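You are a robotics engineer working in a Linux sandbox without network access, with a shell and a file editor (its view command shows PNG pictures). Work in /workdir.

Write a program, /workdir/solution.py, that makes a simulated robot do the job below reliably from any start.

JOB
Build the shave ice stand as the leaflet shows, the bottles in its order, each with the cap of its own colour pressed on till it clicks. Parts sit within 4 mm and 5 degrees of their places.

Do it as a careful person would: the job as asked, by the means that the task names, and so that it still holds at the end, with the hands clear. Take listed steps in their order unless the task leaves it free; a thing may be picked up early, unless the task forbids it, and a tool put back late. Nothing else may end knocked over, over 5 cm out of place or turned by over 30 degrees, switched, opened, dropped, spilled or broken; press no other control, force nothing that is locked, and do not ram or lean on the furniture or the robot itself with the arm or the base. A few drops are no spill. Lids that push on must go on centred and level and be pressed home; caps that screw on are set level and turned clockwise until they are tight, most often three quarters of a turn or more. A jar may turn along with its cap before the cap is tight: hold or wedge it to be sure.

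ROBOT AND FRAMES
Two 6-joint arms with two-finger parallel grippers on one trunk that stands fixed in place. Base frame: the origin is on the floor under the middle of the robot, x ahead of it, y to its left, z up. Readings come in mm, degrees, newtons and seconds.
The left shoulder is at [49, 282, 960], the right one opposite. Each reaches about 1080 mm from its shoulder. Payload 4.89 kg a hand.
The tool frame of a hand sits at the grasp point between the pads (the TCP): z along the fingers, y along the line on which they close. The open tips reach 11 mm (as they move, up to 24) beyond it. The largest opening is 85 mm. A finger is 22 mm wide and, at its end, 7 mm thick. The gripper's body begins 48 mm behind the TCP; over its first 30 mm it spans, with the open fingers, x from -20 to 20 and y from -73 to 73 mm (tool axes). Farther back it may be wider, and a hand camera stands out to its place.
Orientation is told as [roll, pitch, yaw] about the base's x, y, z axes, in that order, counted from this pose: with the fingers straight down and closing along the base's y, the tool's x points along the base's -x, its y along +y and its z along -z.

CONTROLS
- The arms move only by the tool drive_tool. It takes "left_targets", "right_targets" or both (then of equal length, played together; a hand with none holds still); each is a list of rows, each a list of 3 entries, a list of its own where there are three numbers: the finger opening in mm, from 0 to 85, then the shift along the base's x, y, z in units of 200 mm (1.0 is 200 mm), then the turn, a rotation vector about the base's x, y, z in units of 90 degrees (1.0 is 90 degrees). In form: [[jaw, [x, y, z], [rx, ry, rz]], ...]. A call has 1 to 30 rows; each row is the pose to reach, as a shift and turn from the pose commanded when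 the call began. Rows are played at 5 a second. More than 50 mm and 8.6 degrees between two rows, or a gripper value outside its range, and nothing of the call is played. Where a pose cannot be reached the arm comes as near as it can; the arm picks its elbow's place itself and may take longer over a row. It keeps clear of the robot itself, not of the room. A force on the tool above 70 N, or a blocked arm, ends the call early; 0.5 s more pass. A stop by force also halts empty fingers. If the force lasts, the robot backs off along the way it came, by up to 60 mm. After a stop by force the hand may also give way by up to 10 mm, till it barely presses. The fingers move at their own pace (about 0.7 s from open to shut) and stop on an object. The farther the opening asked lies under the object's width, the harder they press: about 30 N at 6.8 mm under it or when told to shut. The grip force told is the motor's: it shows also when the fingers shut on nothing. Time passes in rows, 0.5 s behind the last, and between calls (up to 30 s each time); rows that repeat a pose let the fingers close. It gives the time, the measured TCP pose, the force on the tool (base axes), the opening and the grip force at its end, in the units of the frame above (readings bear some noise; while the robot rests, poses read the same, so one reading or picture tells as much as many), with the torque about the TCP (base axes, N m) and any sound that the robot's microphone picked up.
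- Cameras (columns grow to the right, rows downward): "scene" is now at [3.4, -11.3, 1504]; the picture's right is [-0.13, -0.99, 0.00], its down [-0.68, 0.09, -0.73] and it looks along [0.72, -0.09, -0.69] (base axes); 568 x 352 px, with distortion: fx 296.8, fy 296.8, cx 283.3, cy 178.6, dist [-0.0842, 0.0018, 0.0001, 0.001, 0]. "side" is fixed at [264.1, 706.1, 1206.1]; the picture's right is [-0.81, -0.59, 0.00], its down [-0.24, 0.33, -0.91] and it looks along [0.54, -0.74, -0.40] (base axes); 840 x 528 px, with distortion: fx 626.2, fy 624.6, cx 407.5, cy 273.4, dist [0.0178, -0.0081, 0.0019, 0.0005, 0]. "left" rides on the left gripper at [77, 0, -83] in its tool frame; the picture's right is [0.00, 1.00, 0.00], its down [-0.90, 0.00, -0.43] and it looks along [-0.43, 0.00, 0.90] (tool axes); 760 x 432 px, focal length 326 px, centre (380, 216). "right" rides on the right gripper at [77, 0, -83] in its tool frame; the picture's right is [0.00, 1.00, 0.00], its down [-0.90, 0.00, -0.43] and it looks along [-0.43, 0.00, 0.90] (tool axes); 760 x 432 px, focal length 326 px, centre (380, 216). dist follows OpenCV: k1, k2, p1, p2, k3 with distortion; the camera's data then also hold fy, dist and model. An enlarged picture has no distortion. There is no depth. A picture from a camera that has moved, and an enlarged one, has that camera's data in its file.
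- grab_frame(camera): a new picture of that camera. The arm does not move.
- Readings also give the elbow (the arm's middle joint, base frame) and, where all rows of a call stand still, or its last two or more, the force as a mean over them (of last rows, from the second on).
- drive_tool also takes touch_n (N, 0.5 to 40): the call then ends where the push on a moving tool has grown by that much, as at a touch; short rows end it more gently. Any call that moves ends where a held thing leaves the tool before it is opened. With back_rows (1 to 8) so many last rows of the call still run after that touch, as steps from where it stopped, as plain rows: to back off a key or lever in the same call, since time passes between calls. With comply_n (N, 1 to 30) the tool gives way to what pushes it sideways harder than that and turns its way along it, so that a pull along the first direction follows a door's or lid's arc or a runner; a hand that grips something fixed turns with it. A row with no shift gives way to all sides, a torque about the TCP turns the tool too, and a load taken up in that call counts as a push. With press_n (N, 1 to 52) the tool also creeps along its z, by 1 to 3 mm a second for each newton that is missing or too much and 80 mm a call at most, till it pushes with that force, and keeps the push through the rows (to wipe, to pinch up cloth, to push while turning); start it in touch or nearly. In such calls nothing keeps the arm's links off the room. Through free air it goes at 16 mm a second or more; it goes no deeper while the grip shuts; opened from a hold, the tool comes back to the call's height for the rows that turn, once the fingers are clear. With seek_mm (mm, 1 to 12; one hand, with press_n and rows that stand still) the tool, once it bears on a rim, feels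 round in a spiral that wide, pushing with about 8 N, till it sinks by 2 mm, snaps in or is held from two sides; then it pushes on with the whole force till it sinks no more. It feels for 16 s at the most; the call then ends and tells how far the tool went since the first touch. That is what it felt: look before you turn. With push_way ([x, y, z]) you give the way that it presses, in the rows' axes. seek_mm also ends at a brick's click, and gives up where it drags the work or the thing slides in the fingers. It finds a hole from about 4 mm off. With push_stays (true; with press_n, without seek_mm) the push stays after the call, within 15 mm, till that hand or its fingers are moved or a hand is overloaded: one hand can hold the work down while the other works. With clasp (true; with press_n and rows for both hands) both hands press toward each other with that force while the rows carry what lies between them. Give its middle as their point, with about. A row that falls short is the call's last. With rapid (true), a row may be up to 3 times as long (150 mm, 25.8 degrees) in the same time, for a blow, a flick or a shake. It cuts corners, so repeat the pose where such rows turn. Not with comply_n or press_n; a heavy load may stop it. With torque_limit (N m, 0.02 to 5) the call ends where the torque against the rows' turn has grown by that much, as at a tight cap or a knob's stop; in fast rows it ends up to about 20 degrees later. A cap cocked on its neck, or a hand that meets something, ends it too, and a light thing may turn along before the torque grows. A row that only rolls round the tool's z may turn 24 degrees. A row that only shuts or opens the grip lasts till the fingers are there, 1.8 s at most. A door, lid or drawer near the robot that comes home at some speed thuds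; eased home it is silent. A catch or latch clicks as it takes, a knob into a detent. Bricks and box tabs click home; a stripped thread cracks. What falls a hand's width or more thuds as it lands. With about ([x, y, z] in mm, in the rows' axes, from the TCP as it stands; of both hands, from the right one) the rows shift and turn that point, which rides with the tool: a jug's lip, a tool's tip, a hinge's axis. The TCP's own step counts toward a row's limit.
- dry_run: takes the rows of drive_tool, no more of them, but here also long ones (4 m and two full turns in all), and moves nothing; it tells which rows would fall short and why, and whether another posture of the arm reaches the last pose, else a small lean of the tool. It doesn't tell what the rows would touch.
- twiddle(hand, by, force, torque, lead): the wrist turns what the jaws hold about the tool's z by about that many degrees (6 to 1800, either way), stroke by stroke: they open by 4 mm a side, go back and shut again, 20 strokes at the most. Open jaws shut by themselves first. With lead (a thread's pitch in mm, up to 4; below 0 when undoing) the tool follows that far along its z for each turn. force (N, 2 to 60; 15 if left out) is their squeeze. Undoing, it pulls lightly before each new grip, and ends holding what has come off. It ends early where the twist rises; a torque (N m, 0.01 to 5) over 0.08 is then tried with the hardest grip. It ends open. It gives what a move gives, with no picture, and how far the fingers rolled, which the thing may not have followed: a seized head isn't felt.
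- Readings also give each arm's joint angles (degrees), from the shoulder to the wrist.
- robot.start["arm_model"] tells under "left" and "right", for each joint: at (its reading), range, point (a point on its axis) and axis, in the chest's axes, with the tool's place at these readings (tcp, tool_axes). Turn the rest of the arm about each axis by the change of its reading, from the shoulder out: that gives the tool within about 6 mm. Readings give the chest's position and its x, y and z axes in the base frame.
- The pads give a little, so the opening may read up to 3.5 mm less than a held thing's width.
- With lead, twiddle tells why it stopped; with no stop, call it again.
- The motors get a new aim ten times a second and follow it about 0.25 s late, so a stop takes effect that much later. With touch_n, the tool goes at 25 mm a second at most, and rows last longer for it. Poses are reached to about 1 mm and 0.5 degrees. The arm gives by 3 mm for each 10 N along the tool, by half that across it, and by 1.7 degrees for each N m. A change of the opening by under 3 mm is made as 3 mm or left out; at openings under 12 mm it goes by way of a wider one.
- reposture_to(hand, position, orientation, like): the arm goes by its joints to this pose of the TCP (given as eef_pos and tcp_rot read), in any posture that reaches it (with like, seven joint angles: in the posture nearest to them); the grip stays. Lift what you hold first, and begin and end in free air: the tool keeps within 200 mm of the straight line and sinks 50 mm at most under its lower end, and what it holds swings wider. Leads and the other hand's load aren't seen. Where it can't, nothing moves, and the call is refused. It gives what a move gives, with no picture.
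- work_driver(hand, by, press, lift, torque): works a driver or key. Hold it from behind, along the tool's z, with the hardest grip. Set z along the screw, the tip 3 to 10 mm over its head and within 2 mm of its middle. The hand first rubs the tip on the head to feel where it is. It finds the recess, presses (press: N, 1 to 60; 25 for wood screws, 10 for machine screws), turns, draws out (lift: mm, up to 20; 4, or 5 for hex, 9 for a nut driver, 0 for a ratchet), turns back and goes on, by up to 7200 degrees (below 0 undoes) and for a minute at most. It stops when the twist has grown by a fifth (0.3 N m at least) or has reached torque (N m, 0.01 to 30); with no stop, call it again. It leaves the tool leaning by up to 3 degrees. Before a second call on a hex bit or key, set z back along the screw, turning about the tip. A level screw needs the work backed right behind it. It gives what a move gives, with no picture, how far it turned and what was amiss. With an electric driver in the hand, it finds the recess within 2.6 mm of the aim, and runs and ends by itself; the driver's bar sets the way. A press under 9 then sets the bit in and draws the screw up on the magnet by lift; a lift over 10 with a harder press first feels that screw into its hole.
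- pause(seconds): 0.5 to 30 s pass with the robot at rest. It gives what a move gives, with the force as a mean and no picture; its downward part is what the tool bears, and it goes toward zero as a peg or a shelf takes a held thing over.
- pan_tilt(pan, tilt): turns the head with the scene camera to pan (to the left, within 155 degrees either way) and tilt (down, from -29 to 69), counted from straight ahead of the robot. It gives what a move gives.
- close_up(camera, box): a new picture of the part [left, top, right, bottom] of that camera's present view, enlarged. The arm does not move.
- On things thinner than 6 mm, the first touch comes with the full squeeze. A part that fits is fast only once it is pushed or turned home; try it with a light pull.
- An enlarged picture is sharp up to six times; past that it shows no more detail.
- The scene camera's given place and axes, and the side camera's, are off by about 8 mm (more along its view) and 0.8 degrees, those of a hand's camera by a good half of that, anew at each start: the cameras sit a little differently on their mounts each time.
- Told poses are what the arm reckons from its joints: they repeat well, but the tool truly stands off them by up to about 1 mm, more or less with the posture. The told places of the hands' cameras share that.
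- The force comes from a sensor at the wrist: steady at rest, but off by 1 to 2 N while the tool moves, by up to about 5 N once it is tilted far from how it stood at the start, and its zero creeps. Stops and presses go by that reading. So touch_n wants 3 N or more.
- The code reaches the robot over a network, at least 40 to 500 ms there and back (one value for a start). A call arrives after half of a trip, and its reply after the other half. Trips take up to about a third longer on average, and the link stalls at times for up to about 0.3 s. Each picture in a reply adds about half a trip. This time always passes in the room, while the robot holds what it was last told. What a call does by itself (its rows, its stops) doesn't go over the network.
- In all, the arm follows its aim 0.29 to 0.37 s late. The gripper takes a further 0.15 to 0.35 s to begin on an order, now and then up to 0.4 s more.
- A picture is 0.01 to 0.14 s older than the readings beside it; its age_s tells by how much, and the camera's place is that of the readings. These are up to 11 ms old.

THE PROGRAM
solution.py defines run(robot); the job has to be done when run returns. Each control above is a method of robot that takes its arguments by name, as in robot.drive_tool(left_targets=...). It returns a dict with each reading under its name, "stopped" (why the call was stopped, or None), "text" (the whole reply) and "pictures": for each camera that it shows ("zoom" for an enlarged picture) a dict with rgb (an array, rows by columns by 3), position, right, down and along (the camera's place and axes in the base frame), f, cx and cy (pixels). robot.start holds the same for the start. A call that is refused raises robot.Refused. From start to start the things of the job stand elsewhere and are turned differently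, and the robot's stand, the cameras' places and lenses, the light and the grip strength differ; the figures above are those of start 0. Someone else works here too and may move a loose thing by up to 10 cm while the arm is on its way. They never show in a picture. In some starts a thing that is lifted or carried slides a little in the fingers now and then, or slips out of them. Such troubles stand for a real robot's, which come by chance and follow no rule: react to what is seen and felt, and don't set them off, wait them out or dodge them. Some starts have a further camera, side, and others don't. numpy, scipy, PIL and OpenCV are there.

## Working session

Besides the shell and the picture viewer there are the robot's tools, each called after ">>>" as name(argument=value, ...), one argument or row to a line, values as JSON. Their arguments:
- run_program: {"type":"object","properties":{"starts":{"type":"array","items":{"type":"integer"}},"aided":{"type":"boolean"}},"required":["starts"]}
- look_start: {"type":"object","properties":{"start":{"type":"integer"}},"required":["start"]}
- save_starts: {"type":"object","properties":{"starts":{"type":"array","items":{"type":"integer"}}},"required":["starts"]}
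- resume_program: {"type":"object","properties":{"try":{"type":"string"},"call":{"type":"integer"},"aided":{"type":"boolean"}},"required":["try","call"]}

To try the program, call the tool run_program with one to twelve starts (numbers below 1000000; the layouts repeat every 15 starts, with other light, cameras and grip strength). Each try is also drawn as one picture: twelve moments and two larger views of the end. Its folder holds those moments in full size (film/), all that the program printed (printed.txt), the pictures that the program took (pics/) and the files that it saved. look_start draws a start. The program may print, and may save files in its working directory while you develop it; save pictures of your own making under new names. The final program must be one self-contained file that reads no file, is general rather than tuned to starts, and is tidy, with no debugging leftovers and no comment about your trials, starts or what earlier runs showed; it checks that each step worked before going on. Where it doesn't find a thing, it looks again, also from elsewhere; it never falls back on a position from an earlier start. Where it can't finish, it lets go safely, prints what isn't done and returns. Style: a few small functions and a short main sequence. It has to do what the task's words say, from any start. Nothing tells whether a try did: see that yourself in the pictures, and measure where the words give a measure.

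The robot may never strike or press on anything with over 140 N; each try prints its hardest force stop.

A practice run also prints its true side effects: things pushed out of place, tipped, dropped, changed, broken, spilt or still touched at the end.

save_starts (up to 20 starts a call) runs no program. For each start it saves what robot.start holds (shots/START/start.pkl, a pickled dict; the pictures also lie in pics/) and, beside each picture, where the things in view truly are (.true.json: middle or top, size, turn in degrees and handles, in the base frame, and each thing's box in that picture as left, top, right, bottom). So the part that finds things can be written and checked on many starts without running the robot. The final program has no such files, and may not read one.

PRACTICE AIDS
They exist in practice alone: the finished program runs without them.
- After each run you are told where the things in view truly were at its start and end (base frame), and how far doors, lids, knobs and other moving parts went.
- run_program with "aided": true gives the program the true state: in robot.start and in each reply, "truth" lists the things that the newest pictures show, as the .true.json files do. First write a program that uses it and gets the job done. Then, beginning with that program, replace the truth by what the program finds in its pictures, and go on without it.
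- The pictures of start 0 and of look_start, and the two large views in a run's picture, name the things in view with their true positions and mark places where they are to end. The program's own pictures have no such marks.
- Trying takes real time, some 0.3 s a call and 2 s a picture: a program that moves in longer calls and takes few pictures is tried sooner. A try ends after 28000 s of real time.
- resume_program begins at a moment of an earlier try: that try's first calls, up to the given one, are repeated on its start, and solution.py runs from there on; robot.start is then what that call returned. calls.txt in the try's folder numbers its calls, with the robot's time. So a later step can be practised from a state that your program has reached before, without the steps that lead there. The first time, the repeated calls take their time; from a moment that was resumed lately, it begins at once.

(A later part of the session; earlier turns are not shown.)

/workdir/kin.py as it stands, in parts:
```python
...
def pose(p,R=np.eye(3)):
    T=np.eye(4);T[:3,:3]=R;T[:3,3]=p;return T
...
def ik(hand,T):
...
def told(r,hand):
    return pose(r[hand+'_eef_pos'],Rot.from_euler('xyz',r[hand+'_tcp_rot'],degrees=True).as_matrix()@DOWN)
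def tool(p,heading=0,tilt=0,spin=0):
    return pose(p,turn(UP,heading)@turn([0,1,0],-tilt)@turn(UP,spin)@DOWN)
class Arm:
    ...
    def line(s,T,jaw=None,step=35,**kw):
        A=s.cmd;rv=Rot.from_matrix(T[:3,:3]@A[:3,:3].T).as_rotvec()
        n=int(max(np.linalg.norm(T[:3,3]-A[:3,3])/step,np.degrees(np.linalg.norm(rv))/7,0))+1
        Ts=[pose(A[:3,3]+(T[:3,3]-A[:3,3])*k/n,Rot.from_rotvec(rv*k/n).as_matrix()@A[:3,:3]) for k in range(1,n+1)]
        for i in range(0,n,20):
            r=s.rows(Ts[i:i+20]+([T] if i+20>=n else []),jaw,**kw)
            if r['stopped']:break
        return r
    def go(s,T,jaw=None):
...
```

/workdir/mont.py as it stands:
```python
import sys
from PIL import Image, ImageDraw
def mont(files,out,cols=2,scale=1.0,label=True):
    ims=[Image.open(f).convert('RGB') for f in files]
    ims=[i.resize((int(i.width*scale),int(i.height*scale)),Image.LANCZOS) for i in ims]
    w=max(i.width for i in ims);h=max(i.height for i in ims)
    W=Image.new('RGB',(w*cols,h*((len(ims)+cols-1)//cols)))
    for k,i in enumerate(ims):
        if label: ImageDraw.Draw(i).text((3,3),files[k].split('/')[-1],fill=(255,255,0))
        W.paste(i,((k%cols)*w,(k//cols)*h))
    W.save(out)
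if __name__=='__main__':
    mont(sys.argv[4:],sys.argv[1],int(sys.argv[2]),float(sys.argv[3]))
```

>>> run_program(
  starts=[1,2,3,4,5,6,7,8,9,10,11,12],
)

```text
start 1: the program ran to its end; ended at 6 s after 6 calls; force stops 0; side effects: none; picture: runs/003_start1/film.png
truly, at the start (base frame, mm): stand base middle [865.0, -100.0, 752.0], turned -90.0 degrees; five-hole rail middle [674.0, 102.0, 745.0], turned -94.0 degrees; three-hole rail middle [671.0, -285.0, 745.0], turned -94.0 degrees; surfboard sign middle [945.0, -380.0, 833.0], turned -69.0 degrees; stepped end block middle [745.0, -406.0, 769.0], turned -5.0 degrees; stepped end block middle [1055.0, -401.0, 769.0], turned 49.0 degrees; cherry bottle middle [709.0, 341.0, 795.0], turned 63.0 degrees; mango bottle middle [830.0, 276.0, 795.0], turned -153.0 degrees; lemon bottle middle [776.0, 421.0, 795.0], turned 133.0 degrees; lime bottle middle [826.0, 123.0, 795.0], turned 68.0 degrees; coconut bottle middle [922.0, 191.0, 795.0], turned -45.0 degrees; shave ice cup middle [707.0, -539.0, 770.0], turned 102.0 degrees; shave ice cup middle [812.0, -475.0, 770.0], turned -103.0 degrees; shave ice cup middle [1010.0, -578.0, 770.0], turned 36.0 degrees; nozzle cap middle [1071.0, 273.0, 750.0], turned 71.0 degrees; nozzle cap middle [898.0, 124.0, 750.0], turned 137.0 degrees
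truly, at the end (base frame, mm): stand base middle [865.0, -100.0, 752.0], turned -90.0 degrees; five-hole rail middle [674.0, 102.0, 745.0], turned -94.0 degrees; three-hole rail middle [671.0, -285.0, 745.0], turned -94.0 degrees; surfboard sign middle [945.0, -380.0, 833.0], turned -69.0 degrees; stepped end block middle [745.0, -406.0, 769.0], turned -5.0 degrees; stepped end block middle [1055.0, -401.0, 769.0], turned 49.0 degrees; cherry bottle middle [709.0, 341.0, 795.0], turned 63.0 degrees; mango bottle middle [830.0, 276.0, 795.0], turned -153.0 degrees; lemon bottle middle [776.0, 421.0, 795.0], turned 133.0 degrees; lime bottle middle [826.0, 123.0, 795.0], turned 68.0 degrees; coconut bottle middle [922.0, 191.0, 795.0], turned -45.0 degrees; shave ice cup middle [707.0, -539.0, 770.0], turned 102.0 degrees; shave ice cup middle [812.0, -475.0, 770.0], turned -103.0 degrees; shave ice cup middle [1010.0, -578.0, 770.0], turned 36.0 degrees; nozzle cap middle [1071.0, 273.0, 750.0], turned 71.0 degrees; nozzle cap middle [898.0, 124.0, 750.0], turned 137.0 degrees

start 2: the program ran to its end; ended at 8 s after 6 calls; force stops 0; side effects: none; picture: runs/003_start2/film.png
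truly, at the start (base frame, mm): stand base middle [852.0, -34.0, 752.0], turned 94.0 degrees; five-hole rail middle [688.0, 131.0, 745.0], turned -86.0 degrees; three-hole rail middle [676.0, -234.0, 745.0], turned 92.0 degrees; surfboard sign middle [964.0, -347.0, 833.0], turned -63.0 degrees; stepped end block middle [822.0, -278.0, 769.0], turned -89.0 degrees; stepped end block middle [822.0, -359.0, 769.0], turned -77.0 degrees; cherry bottle middle [727.0, 384.0, 795.0], turned -42.0 degrees; mango bottle middle [996.0, 228.0, 795.0], turned -180.0 degrees; lemon bottle middle [897.0, 401.0, 795.0], turned -143.0 degrees; lime bottle middle [909.0, 226.0, 795.0], turned 77.0 degrees; coconut bottle middle [812.0, 387.0, 795.0], turned -157.0 degrees; shave ice cup middle [949.0, -503.0, 770.0], turned -11.0 degrees; shave ice cup middle [864.0, -574.0, 770.0], turned 96.0 degrees; shave ice cup middle [763.0, -478.0, 770.0], turned 117.0 degrees; nozzle cap middle [780.0, 220.0, 750.0], turned 69.0 degrees; nozzle cap middle [832.0, 244.0, 750.0], turned 163.0 degrees
truly, at the end (base frame, mm): stand base middle [852.0, -34.0, 752.0], turned 94.0 degrees; five-hole rail middle [688.0, 131.0, 745.0], turned -86.0 degrees; three-hole rail middle [676.0, -234.0, 745.0], turned 92.0 degrees; surfboard sign middle [964.0, -347.0, 833.0], turned -63.0 degrees; stepped end block middle [822.0, -278.0, 769.0], turned -89.0 degrees; stepped end block middle [822.0, -359.0, 769.0], turned -77.0 degrees; cherry bottle middle [727.0, 384.0, 795.0], turned -42.0 degrees; mango bottle middle [996.0, 228.0, 795.0], turned -180.0 degrees; lemon bottle middle [897.0, 401.0, 795.0], turned -143.0 degrees; lime bottle middle [909.0, 226.0, 795.0], turned 77.0 degrees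; coconut bottle middle [812.0, 387.0, 795.0], turned -157.0 degrees; shave ice cup middle [949.0, -503.0, 770.0], turned -11.0 degrees; shave ice cup middle [864.0, -574.0, 770.0], turned 96.0 degrees; shave ice cup middle [763.0, -478.0, 770.0], turned 117.0 degrees; nozzle cap middle [780.0, 220.0, 750.0], turned 69.0 degrees; nozzle cap middle [832.0, 244.0, 750.0], turned 163.0 degrees

start 3: the program ran to its end; ended at 9 s after 6 calls; force stops 0; side effects: none; picture: runs/003_start3/film.png
truly, at the start (base frame, mm): stand base middle [901.0, -50.0, 752.0], turned -91.0 degrees; five-hole rail middle [669.0, 150.0, 745.0], turned -94.0 degrees; three-hole rail middle [662.0, -225.0, 745.0], turned -88.0 degrees; surfboard sign middle [915.0, -324.0, 833.0], turned -95.0 degrees; stepped end block middle [802.0, -268.0, 769.0], turned -93.0 degrees; stepped end block middle [786.0, -363.0, 769.0], turned 82.0 degrees; cherry bottle middle [816.0, 317.0, 795.0], turned 177.0 degrees; mango bottle middle [1053.0, 290.0, 795.0], turned 53.0 degrees; lemon bottle middle [788.0, 245.0, 795.0], turned -179.0 degrees; lime bottle middle [855.0, 215.0, 795.0], turned -136.0 degrees; coconut bottle middle [949.0, 203.0, 795.0], turned -26.0 degrees; shave ice cup middle [747.0, -467.0, 770.0], turned 148.0 degrees; shave ice cup middle [941.0, -511.0, 770.0], turned -162.0 degrees; shave ice cup middle [1057.0, -403.0, 770.0], turned -163.0 degrees; nozzle cap middle [1107.0, 195.0, 750.0], turned -96.0 degrees; nozzle cap middle [960.0, 355.0, 750.0], turned -147.0 degrees
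truly, at the end (base frame, mm): stand base middle [901.0, -50.0, 752.0], turned -91.0 degrees; five-hole rail middle [669.0, 150.0, 745.0], turned -94.0 degrees; three-hole rail middle [662.0, -225.0, 745.0], turned -88.0 degrees; surfboard sign middle [915.0, -324.0, 833.0], turned -95.0 degrees; stepped end block middle [802.0, -268.0, 769.0], turned -93.0 degrees; stepped end block middle [786.0, -363.0, 769.0], turned 82.0 degrees; cherry bottle middle [816.0, 317.0, 795.0], turned 177.0 degrees; mango bottle middle [1053.0, 290.0, 795.0], turned 53.0 degrees; lemon bottle middle [788.0, 245.0, 795.0], turned -179.0 degrees; lime bottle middle [855.0, 215.0, 795.0], turned -136.0 degrees; coconut bottle middle [949.0, 203.0, 795.0], turned -26.0 degrees; shave ice cup middle [747.0, -467.0, 770.0], turned 148.0 degrees; shave ice cup middle [941.0, -511.0, 770.0], turned -162.0 degrees; shave ice cup middle [1057.0, -403.0, 770.0], turned -163.0 degrees; nozzle cap middle [1107.0, 195.0, 750.0], turned -96.0 degrees; nozzle cap middle [960.0, 355.0, 750.0], turned -147.0 degrees

start 4: the program ran to its end; ended at 9 s after 6 calls; force stops 0; side effects: none; picture: runs/003_start4/film.png
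truly, at the start (base frame, mm): stand base middle [881.0, -92.0, 752.0], turned -93.0 degrees; five-hole rail middle [691.0, 95.0, 745.0], turned -88.0 degrees; three-hole rail middle [698.0, -294.0, 745.0], turned -89.0 degrees; surfboard sign middle [957.0, -374.0, 833.0], turned -92.0 degrees; stepped end block middle [822.0, -320.0, 769.0], turned -98.0 degrees; stepped end block middle [712.0, -560.0, 769.0], turned -13.0 degrees; cherry bottle middle [819.0, 206.0, 795.0], turned -173.0 degrees; mango bottle middle [960.0, 380.0, 795.0], turned 106.0 degrees; lemon bottle middle [750.0, 337.0, 795.0], turned -88.0 degrees; lime bottle middle [838.0, 275.0, 795.0], turned -87.0 degrees; coconut bottle middle [923.0, 187.0, 795.0], turned -162.0 degrees; shave ice cup middle [1093.0, -470.0, 770.0], turned 161.0 degrees; shave ice cup middle [820.0, -435.0, 770.0], turned -92.0 degrees; shave ice cup middle [880.0, -628.0, 770.0], turned -59.0 degrees; nozzle cap middle [771.0, 280.0, 750.0], turned 111.0 degrees; nozzle cap middle [689.0, 364.0, 750.0], turned -6.0 degrees
truly, at the end (base frame, mm): stand base middle [881.0, -92.0, 752.0], turned -93.0 degrees; five-hole rail middle [691.0, 95.0, 745.0], turned -88.0 degrees; three-hole rail middle [698.0, -294.0, 745.0], turned -89.0 degrees; surfboard sign middle [957.0, -374.0, 833.0], turned -92.0 degrees; stepped end block middle [822.0, -320.0, 769.0], turned -98.0 degrees; stepped end block middle [712.0, -560.0, 769.0], turned -13.0 degrees; cherry bottle middle [819.0, 206.0, 795.0], turned -173.0 degrees; mango bottle middle [960.0, 380.0, 795.0], turned 106.0 degrees; lemon bottle middle [750.0, 337.0, 795.0], turned -88.0 degrees; lime bottle middle [838.0, 275.0, 795.0], turned -87.0 degrees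; coconut bottle middle [923.0, 187.0, 795.0], turned -162.0 degrees; shave ice cup middle [1093.0, -470.0, 770.0], turned 161.0 degrees; shave ice cup middle [820.0, -435.0, 770.0], turned -92.0 degrees; shave ice cup middle [880.0, -628.0, 770.0], turned -59.0 degrees; nozzle cap middle [771.0, 280.0, 750.0], turned 111.0 degrees; nozzle cap middle [689.0, 364.0, 750.0], turned -6.0 degrees

start 5: the program ran to its end; ended at 9 s after 6 calls; force stops 0; side effects: none; picture: runs/003_start5/film.png
truly, at the start (base frame, mm): stand base middle [865.0, -100.0, 752.0], turned -90.0 degrees; five-hole rail middle [679.0, 67.0, 745.0], turned 85.0 degrees; three-hole rail middle [637.0, -417.0, 745.0], turned -88.0 degrees; surfboard sign middle [956.0, -377.0, 833.0], turned -89.0 degrees; stepped end block middle [814.0, -326.0, 769.0], turned -88.0 degrees; stepped end block middle [703.0, -204.0, 769.0], turned 0.0 degrees; cherry bottle middle [873.0, 422.0, 795.0], turned -50.0 degrees; mango bottle middle [783.0, 321.0, 795.0], turned -52.0 degrees; lemon bottle middle [856.0, 249.0, 795.0], turned 39.0 degrees; lime bottle middle [814.0, 123.0, 795.0], turned 90.0 degrees; coconut bottle middle [1086.0, 322.0, 795.0], turned 20.0 degrees; shave ice cup middle [813.0, -448.0, 770.0], turned -8.0 degrees; shave ice cup middle [906.0, -587.0, 770.0], turned 62.0 degrees; shave ice cup middle [1105.0, -517.0, 770.0], turned -67.0 degrees; nozzle cap middle [784.0, 186.0, 760.0], turned -167.0 degrees; nozzle cap middle [907.0, 135.0, 750.0], turned -29.0 degrees
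truly, at the end (base frame, mm): stand base middle [865.0, -100.0, 752.0], turned -90.0 degrees; five-hole rail middle [679.0, 67.0, 745.0], turned 85.0 degrees; three-hole rail middle [637.0, -417.0, 745.0], turned -88.0 degrees; surfboard sign middle [956.0, -377.0, 833.0], turned -89.0 degrees; stepped end block middle [814.0, -326.0, 769.0], turned -88.0 degrees; stepped end block middle [703.0, -204.0, 769.0], turned 0.0 degrees; cherry bottle middle [873.0, 422.0, 795.0], turned -50.0 degrees; mango bottle middle [783.0, 321.0, 795.0], turned -52.0 degrees; lemon bottle middle [856.0, 249.0, 795.0], turned 39.0 degrees; lime bottle middle [814.0, 123.0, 795.0], turned 90.0 degrees; coconut bottle middle [1086.0, 322.0, 795.0], turned 20.0 degrees; shave ice cup middle [813.0, -448.0, 770.0], turned -8.0 degrees; shave ice cup middle [906.0, -587.0, 770.0], turned 62.0 degrees; shave ice cup middle [1105.0, -517.0, 770.0], turned -67.0 degrees; nozzle cap middle [784.0, 186.0, 760.0], turned -167.0 degrees; nozzle cap middle [907.0, 135.0, 750.0], turned -29.0 degrees

start 6: the program ran to its end; ended at 10 s after 6 calls; force stops 0; side effects: none; picture: runs/003_start6/film.png
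truly, at the start (base frame, mm): stand base middle [860.0, -101.0, 752.0], turned -90.0 degrees; five-hole rail middle [670.0, 245.0, 745.0], turned 79.0 degrees; three-hole rail middle [676.0, -257.0, 745.0], turned -98.0 degrees; surfboard sign middle [966.0, -387.0, 833.0], turned -77.0 degrees; stepped end block middle [815.0, -326.0, 769.0], turned -97.0 degrees; stepped end block middle [842.0, -384.0, 769.0], turned -95.0 degrees; cherry bottle middle [838.0, 258.0, 795.0], turned 1.0 degrees; mango bottle middle [1017.0, 38.0, 795.0], turned 57.0 degrees; lemon bottle middle [844.0, 148.0, 795.0], turned 170.0 degrees; lime bottle middle [1043.0, 250.0, 795.0], turned -146.0 degrees; coconut bottle middle [947.0, 247.0, 795.0], turned 131.0 degrees; shave ice cup middle [699.0, -552.0, 770.0], turned 170.0 degrees; shave ice cup middle [937.0, -525.0, 770.0], turned -98.0 degrees; shave ice cup middle [1105.0, -360.0, 770.0], turned -123.0 degrees; nozzle cap middle [711.0, 12.0, 750.0], turned 122.0 degrees; nozzle cap middle [909.0, 126.0, 750.0], turned -64.0 degrees
truly, at the end (base frame, mm): stand base middle [860.0, -101.0, 752.0], turned -90.0 degrees; five-hole rail middle [670.0, 245.0, 745.0], turned 79.0 degrees; three-hole rail middle [676.0, -257.0, 745.0], turned -98.0 degrees; surfboard sign middle [966.0, -387.0, 833.0], turned -77.0 degrees; stepped end block middle [815.0, -326.0, 769.0], turned -97.0 degrees; stepped end block middle [842.0, -384.0, 769.0], turned -95.0 degrees; cherry bottle middle [838.0, 258.0, 795.0], turned 1.0 degrees; mango bottle middle [1017.0, 38.0, 795.0], turned 57.0 degrees; lemon bottle middle [844.0, 148.0, 795.0], turned 170.0 degrees; lime bottle middle [1043.0, 250.0, 795.0], turned -146.0 degrees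; coconut bottle middle [947.0, 247.0, 795.0], turned 131.0 degrees; shave ice cup middle [699.0, -552.0, 770.0], turned 170.0 degrees; shave ice cup middle [937.0, -525.0, 770.0], turned -98.0 degrees; shave ice cup middle [1105.0, -360.0, 770.0], turned -123.0 degrees; nozzle cap middle [711.0, 12.0, 750.0], turned 122.0 degrees; nozzle cap middle [909.0, 126.0, 750.0], turned -64.0 degrees

start 7: the program ran to its end; ended at 8 s after 6 calls; force stops 0; side effects: none; picture: runs/003_start7/film.png
truly, at the start (base frame, mm): stand base middle [856.0, -103.0, 752.0], turned -90.0 degrees; five-hole rail middle [685.0, 100.0, 745.0], turned -89.0 degrees; three-hole rail middle [665.0, -322.0, 745.0], turned -91.0 degrees; surfboard sign middle [1012.0, -384.0, 833.0], turned -63.0 degrees; stepped end block middle [829.0, -333.0, 769.0], turned -96.0 degrees; stepped end block middle [741.0, -581.0, 769.0], turned 62.0 degrees; cherry bottle middle [827.0, 242.0, 795.0], turned -1.0 degrees; mango bottle middle [741.0, 341.0, 795.0], turned 60.0 degrees; lemon bottle middle [757.0, 201.0, 795.0], turned -176.0 degrees; lime bottle middle [848.0, 168.0, 795.0], turned -110.0 degrees; coconut bottle middle [941.0, 188.0, 795.0], turned 83.0 degrees; shave ice cup middle [762.0, -409.0, 770.0], turned -19.0 degrees; shave ice cup middle [869.0, -521.0, 770.0], turned -11.0 degrees; shave ice cup middle [1096.0, -539.0, 770.0], turned -120.0 degrees; nozzle cap middle [937.0, 255.0, 750.0], turned -6.0 degrees; nozzle cap middle [767.0, 396.0, 750.0], turned -151.0 degrees
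truly, at the end (base frame, mm): stand base middle [856.0, -103.0, 752.0], turned -90.0 degrees; five-hole rail middle [685.0, 100.0, 745.0], turned -89.0 degrees; three-hole rail middle [665.0, -322.0, 745.0], turned -91.0 degrees; surfboard sign middle [1012.0, -384.0, 833.0], turned -63.0 degrees; stepped end block middle [829.0, -333.0, 769.0], turned -96.0 degrees; stepped end block middle [741.0, -581.0, 769.0], turned 62.0 degrees; cherry bottle middle [827.0, 242.0, 795.0], turned -1.0 degrees; mango bottle middle [741.0, 341.0, 795.0], turned 60.0 degrees; lemon bottle middle [757.0, 201.0, 795.0], turned -176.0 degrees; lime bottle middle [848.0, 168.0, 795.0], turned -110.0 degrees; coconut bottle middle [941.0, 188.0, 795.0], turned 83.0 degrees; shave ice cup middle [762.0, -409.0, 770.0], turned -19.0 degrees; shave ice cup middle [869.0, -521.0, 770.0], turned -11.0 degrees; shave ice cup middle [1096.0, -539.0, 770.0], turned -120.0 degrees; nozzle cap middle [937.0, 255.0, 750.0], turned -6.0 degrees; nozzle cap middle [767.0, 396.0, 750.0], turned -151.0 degrees

start 8: the program ran to its end; ended at 10 s after 6 calls; force stops 0; side effects: none; picture: runs/003_start8/film.png
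truly, at the start (base frame, mm): stand base middle [844.0, -81.0, 752.0], turned -88.0 degrees; five-hole rail middle [690.0, 94.0, 745.0], turned -89.0 degrees; three-hole rail middle [650.0, -297.0, 745.0], turned -90.0 degrees; surfboard sign middle [922.0, -394.0, 833.0], turned -84.0 degrees; stepped end block middle [813.0, -338.0, 769.0], turned -94.0 degrees; stepped end block middle [788.0, -439.0, 769.0], turned 72.0 degrees; cherry bottle middle [957.0, 247.0, 795.0], turned 106.0 degrees; mango bottle middle [1017.0, 92.0, 795.0], turned 26.0 degrees; lemon bottle middle [930.0, 316.0, 795.0], turned 173.0 degrees; lime bottle middle [1041.0, 199.0, 795.0], turned -68.0 degrees; coconut bottle middle [914.0, 167.0, 795.0], turned 57.0 degrees; shave ice cup middle [680.0, -529.0, 770.0], turned -34.0 degrees; shave ice cup middle [963.0, -585.0, 770.0], turned 2.0 degrees; shave ice cup middle [1073.0, -483.0, 770.0], turned -81.0 degrees; nozzle cap middle [920.0, 391.0, 750.0], turned -168.0 degrees; nozzle cap middle [802.0, 379.0, 750.0], turned 85.0 degrees
truly, at the end (base frame, mm): stand base middle [844.0, -81.0, 752.0], turned -88.0 degrees; five-hole rail middle [690.0, 94.0, 745.0], turned -89.0 degrees; three-hole rail middle [650.0, -297.0, 745.0], turned -90.0 degrees; surfboard sign middle [922.0, -394.0, 833.0], turned -84.0 degrees; stepped end block middle [813.0, -338.0, 769.0], turned -94.0 degrees; stepped end block middle [788.0, -439.0, 769.0], turned 72.0 degrees; cherry bottle middle [957.0, 247.0, 795.0], turned 106.0 degrees; mango bottle middle [1017.0, 92.0, 795.0], turned 26.0 degrees; lemon bottle middle [930.0, 316.0, 795.0], turned 173.0 degrees; lime bottle middle [1041.0, 199.0, 795.0], turned -68.0 degrees; coconut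 bottle middle [914.0, 167.0, 795.0], turned 57.0 degrees; shave ice cup middle [680.0, -529.0, 770.0], turned -34.0 degrees; shave ice cup middle [963.0, -585.0, 770.0], turned 2.0 degrees; shave ice cup middle [1073.0, -483.0, 770.0], turned -81.0 degrees; nozzle cap middle [920.0, 391.0, 750.0], turned -168.0 degrees; nozzle cap middle [802.0, 379.0, 750.0], turned 85.0 degrees

start 9: the program ran to its end; ended at 8 s after 6 calls; force stops 0; side effects: none; picture: runs/003_start9/film.png
truly, at the start (base frame, mm): stand base middle [862.0, -88.0, 752.0], turned 88.0 degrees; five-hole rail middle [663.0, 152.0, 745.0], turned 91.0 degrees; three-hole rail middle [698.0, -244.0, 745.0], turned -97.0 degrees; surfboard sign middle [966.0, -386.0, 833.0], turned -81.0 degrees; stepped end block middle [869.0, -598.0, 769.0], turned 42.0 degrees; stepped end block middle [830.0, -408.0, 769.0], turned 84.0 degrees; cherry bottle middle [907.0, 397.0, 795.0], turned 52.0 degrees; mango bottle middle [818.0, 245.0, 795.0], turned -160.0 degrees; lemon bottle middle [796.0, 404.0, 795.0], turned 123.0 degrees; lime bottle middle [926.0, 214.0, 795.0], turned -73.0 degrees; coconut bottle middle [817.0, 162.0, 795.0], turned 178.0 degrees; shave ice cup middle [1116.0, -366.0, 770.0], turned 87.0 degrees; shave ice cup middle [691.0, -605.0, 770.0], turned -94.0 degrees; shave ice cup middle [1050.0, -497.0, 770.0], turned -170.0 degrees; nozzle cap middle [1089.0, 209.0, 750.0], turned -11.0 degrees; nozzle cap middle [741.0, 151.0, 750.0], turned 169.0 degrees
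truly, at the end (base frame, mm): stand base middle [862.0, -88.0, 752.0], turned 88.0 degrees; five-hole rail middle [663.0, 152.0, 745.0], turned 91.0 degrees; three-hole rail middle [698.0, -244.0, 745.0], turned -97.0 degrees; surfboard sign middle [966.0, -386.0, 833.0], turned -81.0 degrees; stepped end block middle [869.0, -598.0, 769.0], turned 42.0 degrees; stepped end block middle [830.0, -408.0, 769.0], turned 84.0 degrees; cherry bottle middle [907.0, 397.0, 795.0], turned 52.0 degrees; mango bottle middle [818.0, 245.0, 795.0], turned -160.0 degrees; lemon bottle middle [796.0, 404.0, 795.0], turned 123.0 degrees; lime bottle middle [926.0, 214.0, 795.0], turned -73.0 degrees; coconut bottle middle [817.0, 162.0, 795.0], turned 178.0 degrees; shave ice cup middle [1116.0, -366.0, 770.0], turned 87.0 degrees; shave ice cup middle [691.0, -605.0, 770.0], turned -94.0 degrees; shave ice cup middle [1050.0, -497.0, 770.0], turned -170.0 degrees; nozzle cap middle [1089.0, 209.0, 750.0], turned -11.0 degrees; nozzle cap middle [741.0, 151.0, 750.0], turned 169.0 degrees

start 10: the program ran to its end; ended at 6 s after 6 calls; force stops 0; side effects: none; picture: runs/003_start10/film.png
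truly, at the start (base frame, mm): stand base middle [847.0, -17.0, 752.0], turned -88.0 degrees; five-hole rail middle [685.0, 150.0, 745.0], turned -89.0 degrees; three-hole rail middle [672.0, -322.0, 745.0], turned -86.0 degrees; surfboard sign middle [975.0, -358.0, 833.0], turned -82.0 degrees; stepped end block middle [824.0, -251.0, 769.0], turned -71.0 degrees; stepped end block middle [1112.0, -399.0, 769.0], turned 18.0 degrees; cherry bottle middle [851.0, 295.0, 795.0], turned -43.0 degrees; mango bottle middle [967.0, 313.0, 795.0], turned 87.0 degrees; lemon bottle middle [814.0, 223.0, 795.0], turned 52.0 degrees; lime bottle middle [968.0, 233.0, 795.0], turned 33.0 degrees; coconut bottle middle [886.0, 215.0, 795.0], turned -167.0 degrees; shave ice cup middle [784.0, -335.0, 770.0], turned 106.0 degrees; shave ice cup middle [832.0, -513.0, 770.0], turned 122.0 degrees; shave ice cup middle [894.0, -414.0, 770.0], turned -75.0 degrees; nozzle cap middle [712.0, 394.0, 750.0], turned 37.0 degrees; nozzle cap middle [783.0, 297.0, 750.0], turned 46.0 degrees
truly, at the end (base frame, mm): stand base middle [847.0, -17.0, 752.0], turned -88.0 degrees; five-hole rail middle [685.0, 150.0, 745.0], turned -89.0 degrees; three-hole rail middle [672.0, -322.0, 745.0], turned -86.0 degrees; surfboard sign middle [975.0, -358.0, 833.0], turned -82.0 degrees; stepped end block middle [824.0, -251.0, 769.0], turned -71.0 degrees; stepped end block middle [1112.0, -399.0, 769.0], turned 18.0 degrees; cherry bottle middle [851.0, 295.0, 795.0], turned -43.0 degrees; mango bottle middle [967.0, 313.0, 795.0], turned 87.0 degrees; lemon bottle middle [814.0, 223.0, 795.0], turned 52.0 degrees; lime bottle middle [968.0, 233.0, 795.0], turned 33.0 degrees; coconut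 bottle middle [886.0, 215.0, 795.0], turned -167.0 degrees; shave ice cup middle [784.0, -335.0, 770.0], turned 106.0 degrees; shave ice cup middle [832.0, -513.0, 770.0], turned 122.0 degrees; shave ice cup middle [894.0, -414.0, 770.0], turned -75.0 degrees; nozzle cap middle [712.0, 394.0, 750.0], turned 37.0 degrees; nozzle cap middle [783.0, 297.0, 750.0], turned 46.0 degrees

start 11: the program ran to its end; ended at 6 s after 6 calls; force stops 0; side effects: none; picture: runs/003_start11/film.png
truly, at the start (base frame, mm): stand base middle [865.0, -100.0, 752.0], turned -90.0 degrees; five-hole rail middle [683.0, 273.0, 745.0], turned 77.0 degrees; three-hole rail middle [656.0, -252.0, 745.0], turned -91.0 degrees; surfboard sign middle [945.0, -363.0, 833.0], turned -81.0 degrees; stepped end block middle [816.0, -336.0, 769.0], turned 89.0 degrees; stepped end block middle [833.0, -378.0, 769.0], turned -93.0 degrees; cherry bottle middle [1073.0, 195.0, 795.0], turned 3.0 degrees; mango bottle middle [933.0, 229.0, 795.0], turned 85.0 degrees; lemon bottle middle [958.0, 309.0, 795.0], turned 0.0 degrees; lime bottle middle [861.0, 146.0, 795.0], turned 58.0 degrees; coconut bottle middle [1034.0, 321.0, 795.0], turned 102.0 degrees; shave ice cup middle [723.0, -523.0, 770.0], turned 0.0 degrees; shave ice cup middle [892.0, -490.0, 770.0], turned 116.0 degrees; shave ice cup middle [1064.0, -391.0, 770.0], turned -3.0 degrees; nozzle cap middle [792.0, 232.0, 750.0], turned -76.0 degrees; nozzle cap middle [849.0, 285.0, 750.0], turned -30.0 degrees
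truly, at the end (base frame, mm): stand base middle [865.0, -100.0, 752.0], turned -90.0 degrees; five-hole rail middle [683.0, 273.0, 745.0], turned 77.0 degrees; three-hole rail middle [656.0, -252.0, 745.0], turned -91.0 degrees; surfboard sign middle [945.0, -363.0, 833.0], turned -81.0 degrees; stepped end block middle [816.0, -336.0, 769.0], turned 89.0 degrees; stepped end block middle [833.0, -378.0, 769.0], turned -93.0 degrees; cherry bottle middle [1073.0, 195.0, 795.0], turned 3.0 degrees; mango bottle middle [933.0, 229.0, 795.0], turned 85.0 degrees; lemon bottle middle [958.0, 309.0, 795.0], turned 0.0 degrees; lime bottle middle [861.0, 146.0, 795.0], turned 58.0 degrees; coconut bottle middle [1034.0, 321.0, 795.0], turned 102.0 degrees; shave ice cup middle [723.0, -523.0, 770.0], turned 0.0 degrees; shave ice cup middle [892.0, -490.0, 770.0], turned 116.0 degrees; shave ice cup middle [1064.0, -391.0, 770.0], turned -3.0 degrees; nozzle cap middle [792.0, 232.0, 750.0], turned -76.0 degrees; nozzle cap middle [849.0, 285.0, 750.0], turned -30.0 degrees

start 12: the program ran to its end; ended at 7 s after 6 calls; force stops 0; side effects: none; picture: runs/003_start12/film.png
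truly, at the start (base frame, mm): stand base middle [865.0, -100.0, 752.0], turned -90.0 degrees; five-hole rail middle [715.0, 110.0, 745.0], turned -92.0 degrees; three-hole rail middle [649.0, -268.0, 745.0], turned -91.0 degrees; surfboard sign middle [945.0, -365.0, 833.0], turned -87.0 degrees; stepped end block middle [828.0, -317.0, 769.0], turned 83.0 degrees; stepped end block middle [765.0, -420.0, 769.0], turned -156.0 degrees; cherry bottle middle [938.0, 317.0, 795.0], turned -100.0 degrees; mango bottle middle [1028.0, 240.0, 795.0], turned 147.0 degrees; lemon bottle middle [1077.0, 319.0, 795.0], turned 49.0 degrees; lime bottle middle [865.0, 222.0, 795.0], turned -11.0 degrees; coconut bottle middle [852.0, 412.0, 795.0], turned -12.0 degrees; shave ice cup middle [876.0, -529.0, 770.0], turned -116.0 degrees; shave ice cup middle [666.0, -580.0, 770.0], turned -109.0 degrees; shave ice cup middle [969.0, -527.0, 770.0], turned -25.0 degrees; nozzle cap middle [712.0, -106.0, 750.0], turned 123.0 degrees; nozzle cap middle [920.0, 118.0, 750.0], turned -170.0 degrees
truly, at the end (base frame, mm): stand base middle [865.0, -100.0, 752.0], turned -90.0 degrees; five-hole rail middle [715.0, 110.0, 745.0], turned -92.0 degrees; three-hole rail middle [649.0, -268.0, 745.0], turned -91.0 degrees; surfboard sign middle [945.0, -365.0, 833.0], turned -87.0 degrees; stepped end block middle [828.0, -317.0, 769.0], turned 83.0 degrees; stepped end block middle [765.0, -420.0, 769.0], turned -156.0 degrees; cherry bottle middle [938.0, 317.0, 795.0], turned -100.0 degrees; mango bottle middle [1028.0, 240.0, 795.0], turned 147.0 degrees; lemon bottle middle [1077.0, 319.0, 795.0], turned 49.0 degrees; lime bottle middle [865.0, 222.0, 795.0], turned -11.0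 degrees; coconut bottle middle [852.0, 412.0, 795.0], turned -12.0 degrees; shave ice cup middle [876.0, -529.0, 770.0], turned -116.0 degrees; shave ice cup middle [666.0, -580.0, 770.0], turned -109.0 degrees; shave ice cup middle [969.0, -527.0, 770.0], turned -25.0 degrees; nozzle cap middle [712.0, -106.0, 750.0], turned 123.0 degrees; nozzle cap middle [920.0, 118.0, 750.0], turned -170.0 degrees
```

```bash
cd /workdir; ls runs/003_start1/pics | tr '\n' ' '; python3 mont.py v/a.png 3 1 $(for s in 1 2 3 4 5 6 7 8 9 10 11 12; do ls runs/003_start$s/pics/*zoom.png | head -1; done); python3 mont.py v/b.png 3 1 $(for s in 1 2 3 4 5 6 7 8 9 10 11 12; do ls runs/003_start$s/pics/*zoom.png | sed -n 2p; done)
```

```text
000_left.json 000_left.png 000_right.json 000_right.png 000_scene.json 000_scene.png 000_side.json 000_side.png 003_scene.json 003_scene.png 004_zoom.json 004_zoom.png 005_zoom.json 005_zoom.png 006_zoom.json 006_zoom.png 
```

View /workdir/v/a.png

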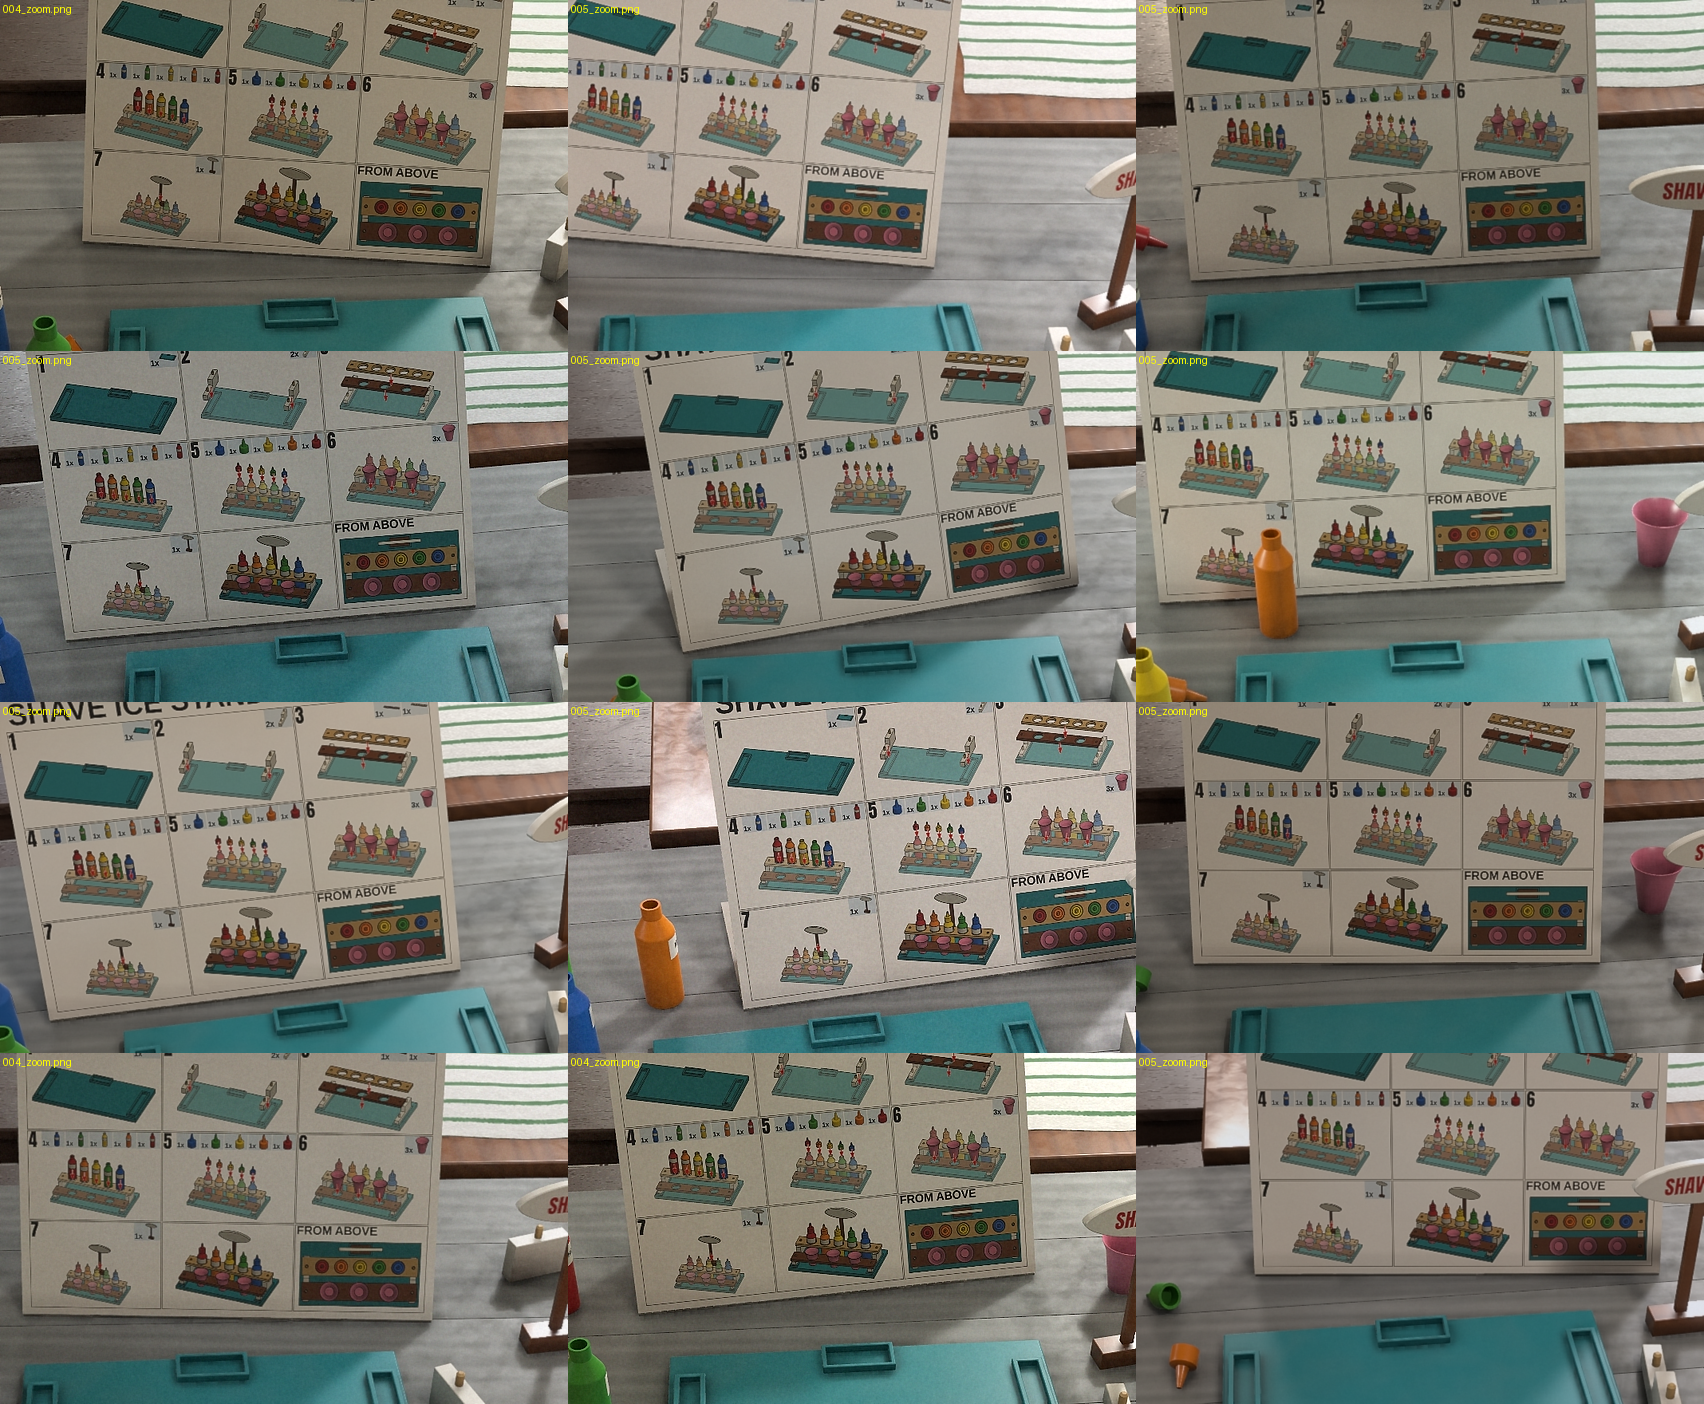

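View /workdir/v/b.png

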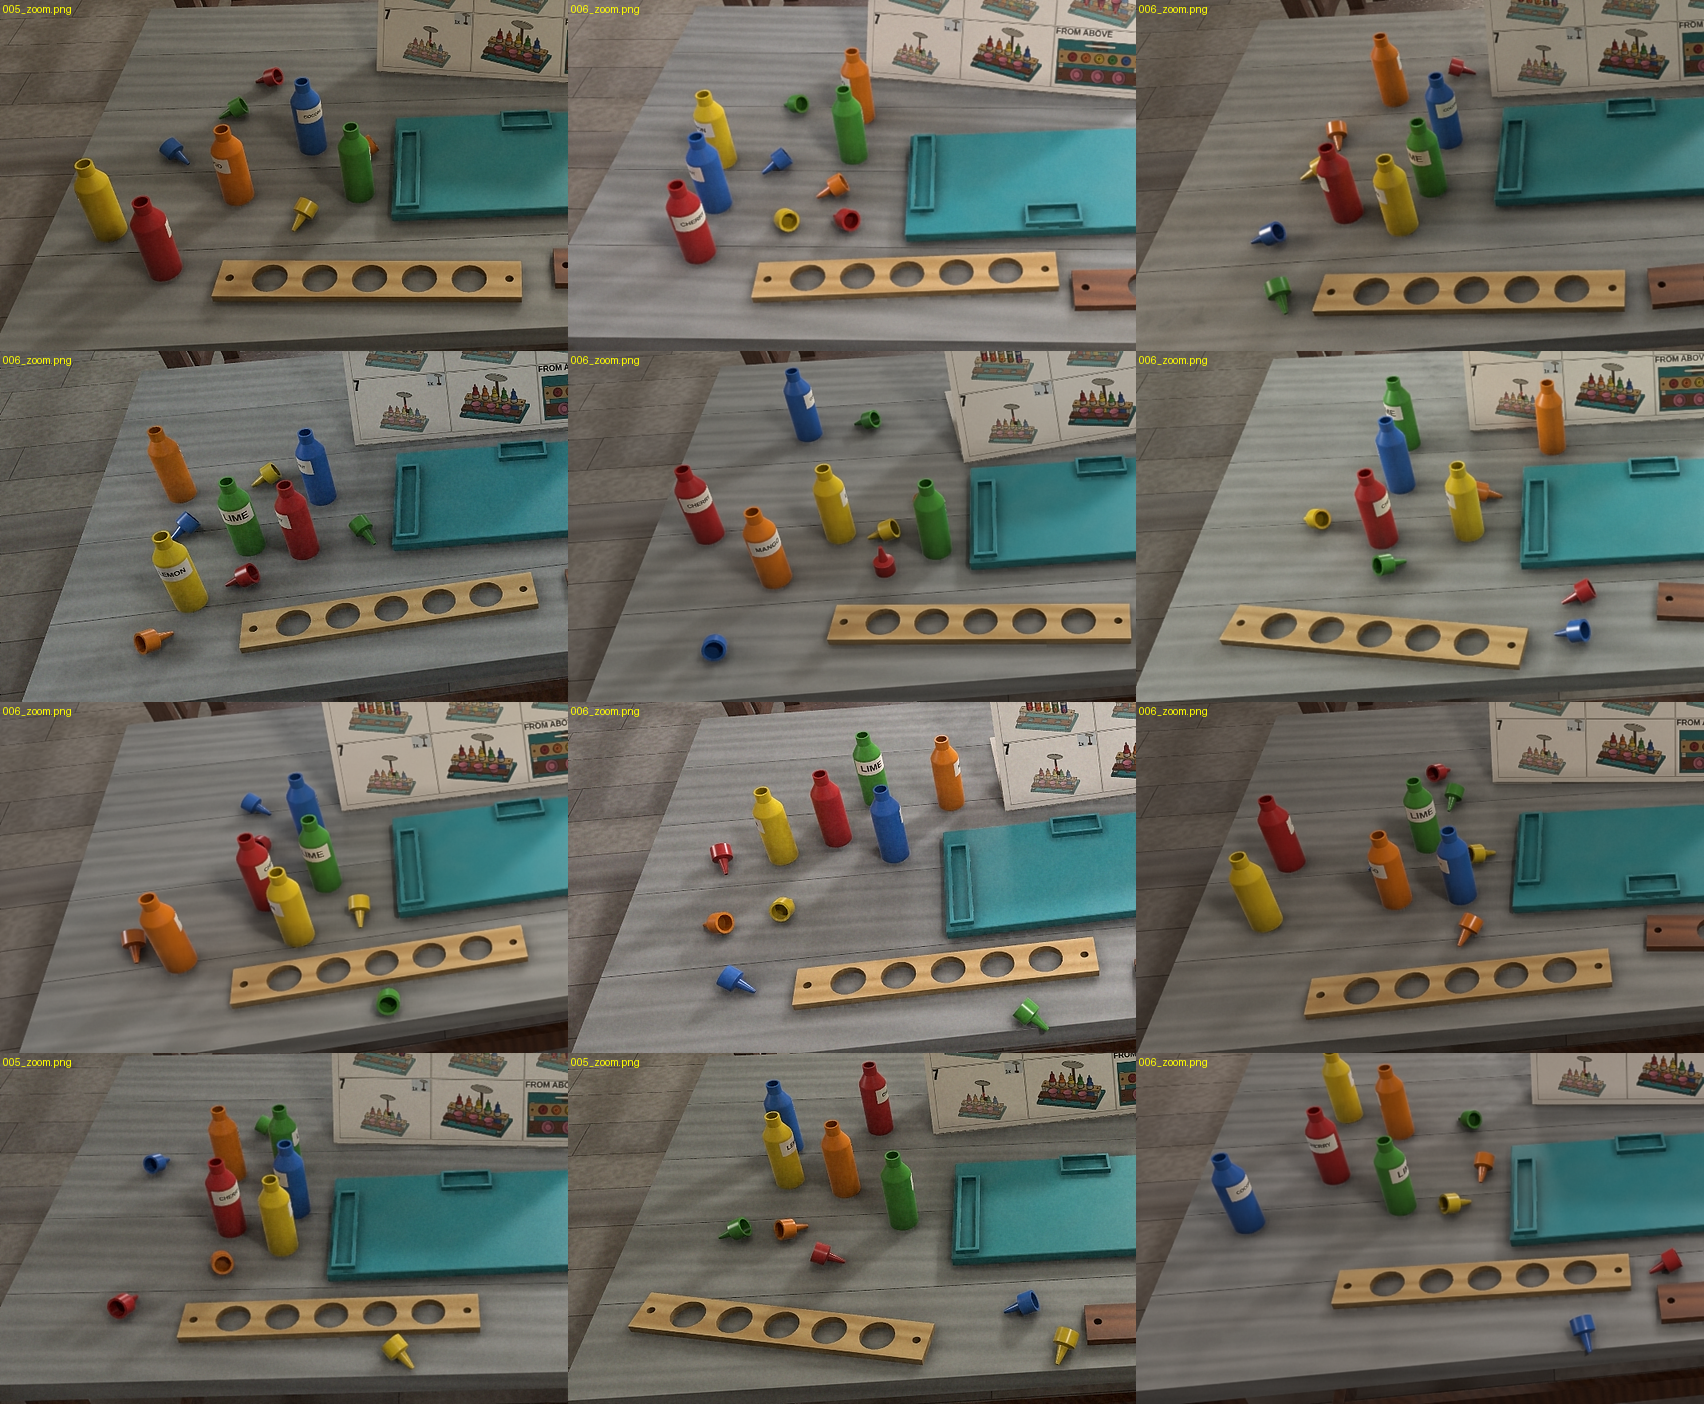

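```bash
cd /workdir; cat > exp1.py <<'E'
import pickle
MOUNT=pose([77,0,-83],np.array([[0,1,0],[-.9028,0,-.43],[-.43,0,.9028]]).T)
def view_pose(p,dist,heading,tilt,spin):
    T=tool([0,0,0],heading,tilt,spin);C=T@MOUNT
    T[:3,3]=np.array(p)-dist*C[:3,2]-C[:3,3];return T
LOG=[]
def shot(robot,arm,name,p=None,half=None,camera=None):
    camera=camera or arm.hand
    if p is None:
        c=robot.grab_frame(camera=camera)['pictures'][camera]
    else:
        if camera==arm.hand:
            C=told(arm.r,arm.hand)@MOUNT;d=C[:3,:3].T@(np.array(p)-C[:3,3]);f,cx,cy,W,H=325.6,380,216,760,432
        else:
            s=robot.start['pictures'][camera];d=np.array([s['right'],s['down'],s['along']])@(np.array(p)-s['position']);f,cx,cy=s['f'],s['cx'],s['cy'];H,W=s['rgb'].shape[:2]
        u,v,w=cx+f*d[0]/d[2],cy+f*d[1]/d[2],half*f/d[2];h=w*H/W
        c=robot.close_up(camera=camera,box=[int(max(u-w,0)),int(max(v-h,0)),int(min(u+w,W)),int(min(v+h,H))])['pictures']['zoom']
    LOG.append(dict(name=name,hand=arm.hand,camera=camera,pic=c,tool=told(arm.r,arm.hand),width=arm.r[arm.hand+'_width']))
def run(robot):
    L,R=Arm(robot,'left'),Arm(robot,'right')
    def visit(arm,name,p,dist,h,t,s,half,full=False):
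        T=view_pose(p,dist,h,t,s)
        if not np.isfinite(ik(arm.hand,T)).all(): print('skip',name,h,t,s);return
        A=arm.cmd.copy()
        if A[2,3]<980: A[2,3]+=60; 
        if np.isfinite(ik(arm.hand,A)).all(): arm.line(A)
        B=T.copy();B[2,3]=max(B[2,3],min(980,B[2,3]+60))
        if np.isfinite(ik(arm.hand,B)).all(): arm.go(B)
        r=arm.line(T);print(name,T[:3,3].round(),r[arm.hand+'_eef_pos'],r[arm.hand+'_tcp_rot'])
        if full: shot(robot,arm,name+'_full')
        shot(robot,arm,name,p,half)
    R.go(tool([400,-560,1100]))
    B=[865,-100,755]
    for h,t,s,d in [(0,0,0,380),(-30,20,0,330),(0,0,-80,380),(-40,25,60,330)]:
        visit(L,'base',B,d,h,t,s,230,True)
    visit(L,'socketL',[852,60,760],200,0,0,-60,110)
    visit(L,'socketL',[852,60,760],200,-20,20,0,110)
    visit(L,'leaf',[1010,-100,800],330,-20,35,0,230)
    shot(robot,L,'leafA',[985,-100,775],75);shot(robot,L,'leafB',[985,-215,775],75);shot(robot,L,'leafC',[985,10,775],75)
    visit(L,'rail5',[675,109,750],260,0,-15,0,200)
    shot(robot,L,'rail5a',[668,260,750],50);shot(robot,L,'rail5b',[675,109,750],60)
    visit(L,'rail5',[675,109,750],300,-60,15,0,260)
    visit(L,'lime',[776,327,795],250,0,45,0,110)
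    visit(L,'lime',[776,327,795],230,0,5,0,90)
    shot(robot,L,'limeneck',[776,327,845],25)
    visit(L,'caporange',[759,150,752],200,0,-20,0,45)
    visit(L,'caporange',[759,150,752],200,0,30,0,45)
    visit(L,'caporange',[759,150,752],250,60,25,0,45)
    visit(L,'caporange',[759,150,752],250,-60,25,0,45)
    P=[620,250,1060]
    for k,(h,jaw) in enumerate([(-52,85),(-52,50),(-52,26),(-52,0),(-142,26),(38,85)]):
        L.go(tool(P,0,0,h),jaw);L.line(L.cmd,jaw);robot.pause(seconds=.5);L.line(L.cmd,jaw)
        shot(robot,L,f'grip{jaw}',np.add(P,[0,0,65]),170,'side')
        if k<4: shot(robot,L,f'fingers{jaw}')
    L.go(tool([400,560,1100]),85)
    R.go(tool([600,-300,1050]))
    for h,t,s,d in [(0,0,0,380),(30,20,0,330),(0,0,80,380),(40,25,-60,330)]:
        visit(R,'base',B,d,h,t,s,230,True)
    visit(R,'socketS',[935,-100,760],220,10,15,0,60)
    visit(R,'block',[626,-214,770],220,0,-20,0,100)
    visit(R,'block',[626,-214,770],230,0,35,0,100)
    shot(robot,R,'peg',[626,-180,792],25)
    visit(R,'block',[626,-214,770],230,60,20,0,100)
    visit(R,'rail3',[680,-300,750],270,0,-15,0,200)
    visit(R,'cup',[738,-557,770],220,0,40,0,70)
    visit(R,'cup',[738,-557,770],220,0,-10,0,70)
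    visit(R,'sign',[902,-405,835],330,20,45,0,200)
    shot(robot,R,'signtop',[902,-405,905],80);shot(robot,R,'signfoot',[902,-405,752],60)
    visit(R,'sign',[902,-405,835],350,-25,30,0,200)
    shot(robot,R,'signtop',[902,-405,905],80);shot(robot,R,'signfoot',[902,-405,752],60)
    pickle.dump(LOG,open('log.pkl','wb'))
E
cat kin.py exp1.py > solution.py
```

```text
(no output)
```

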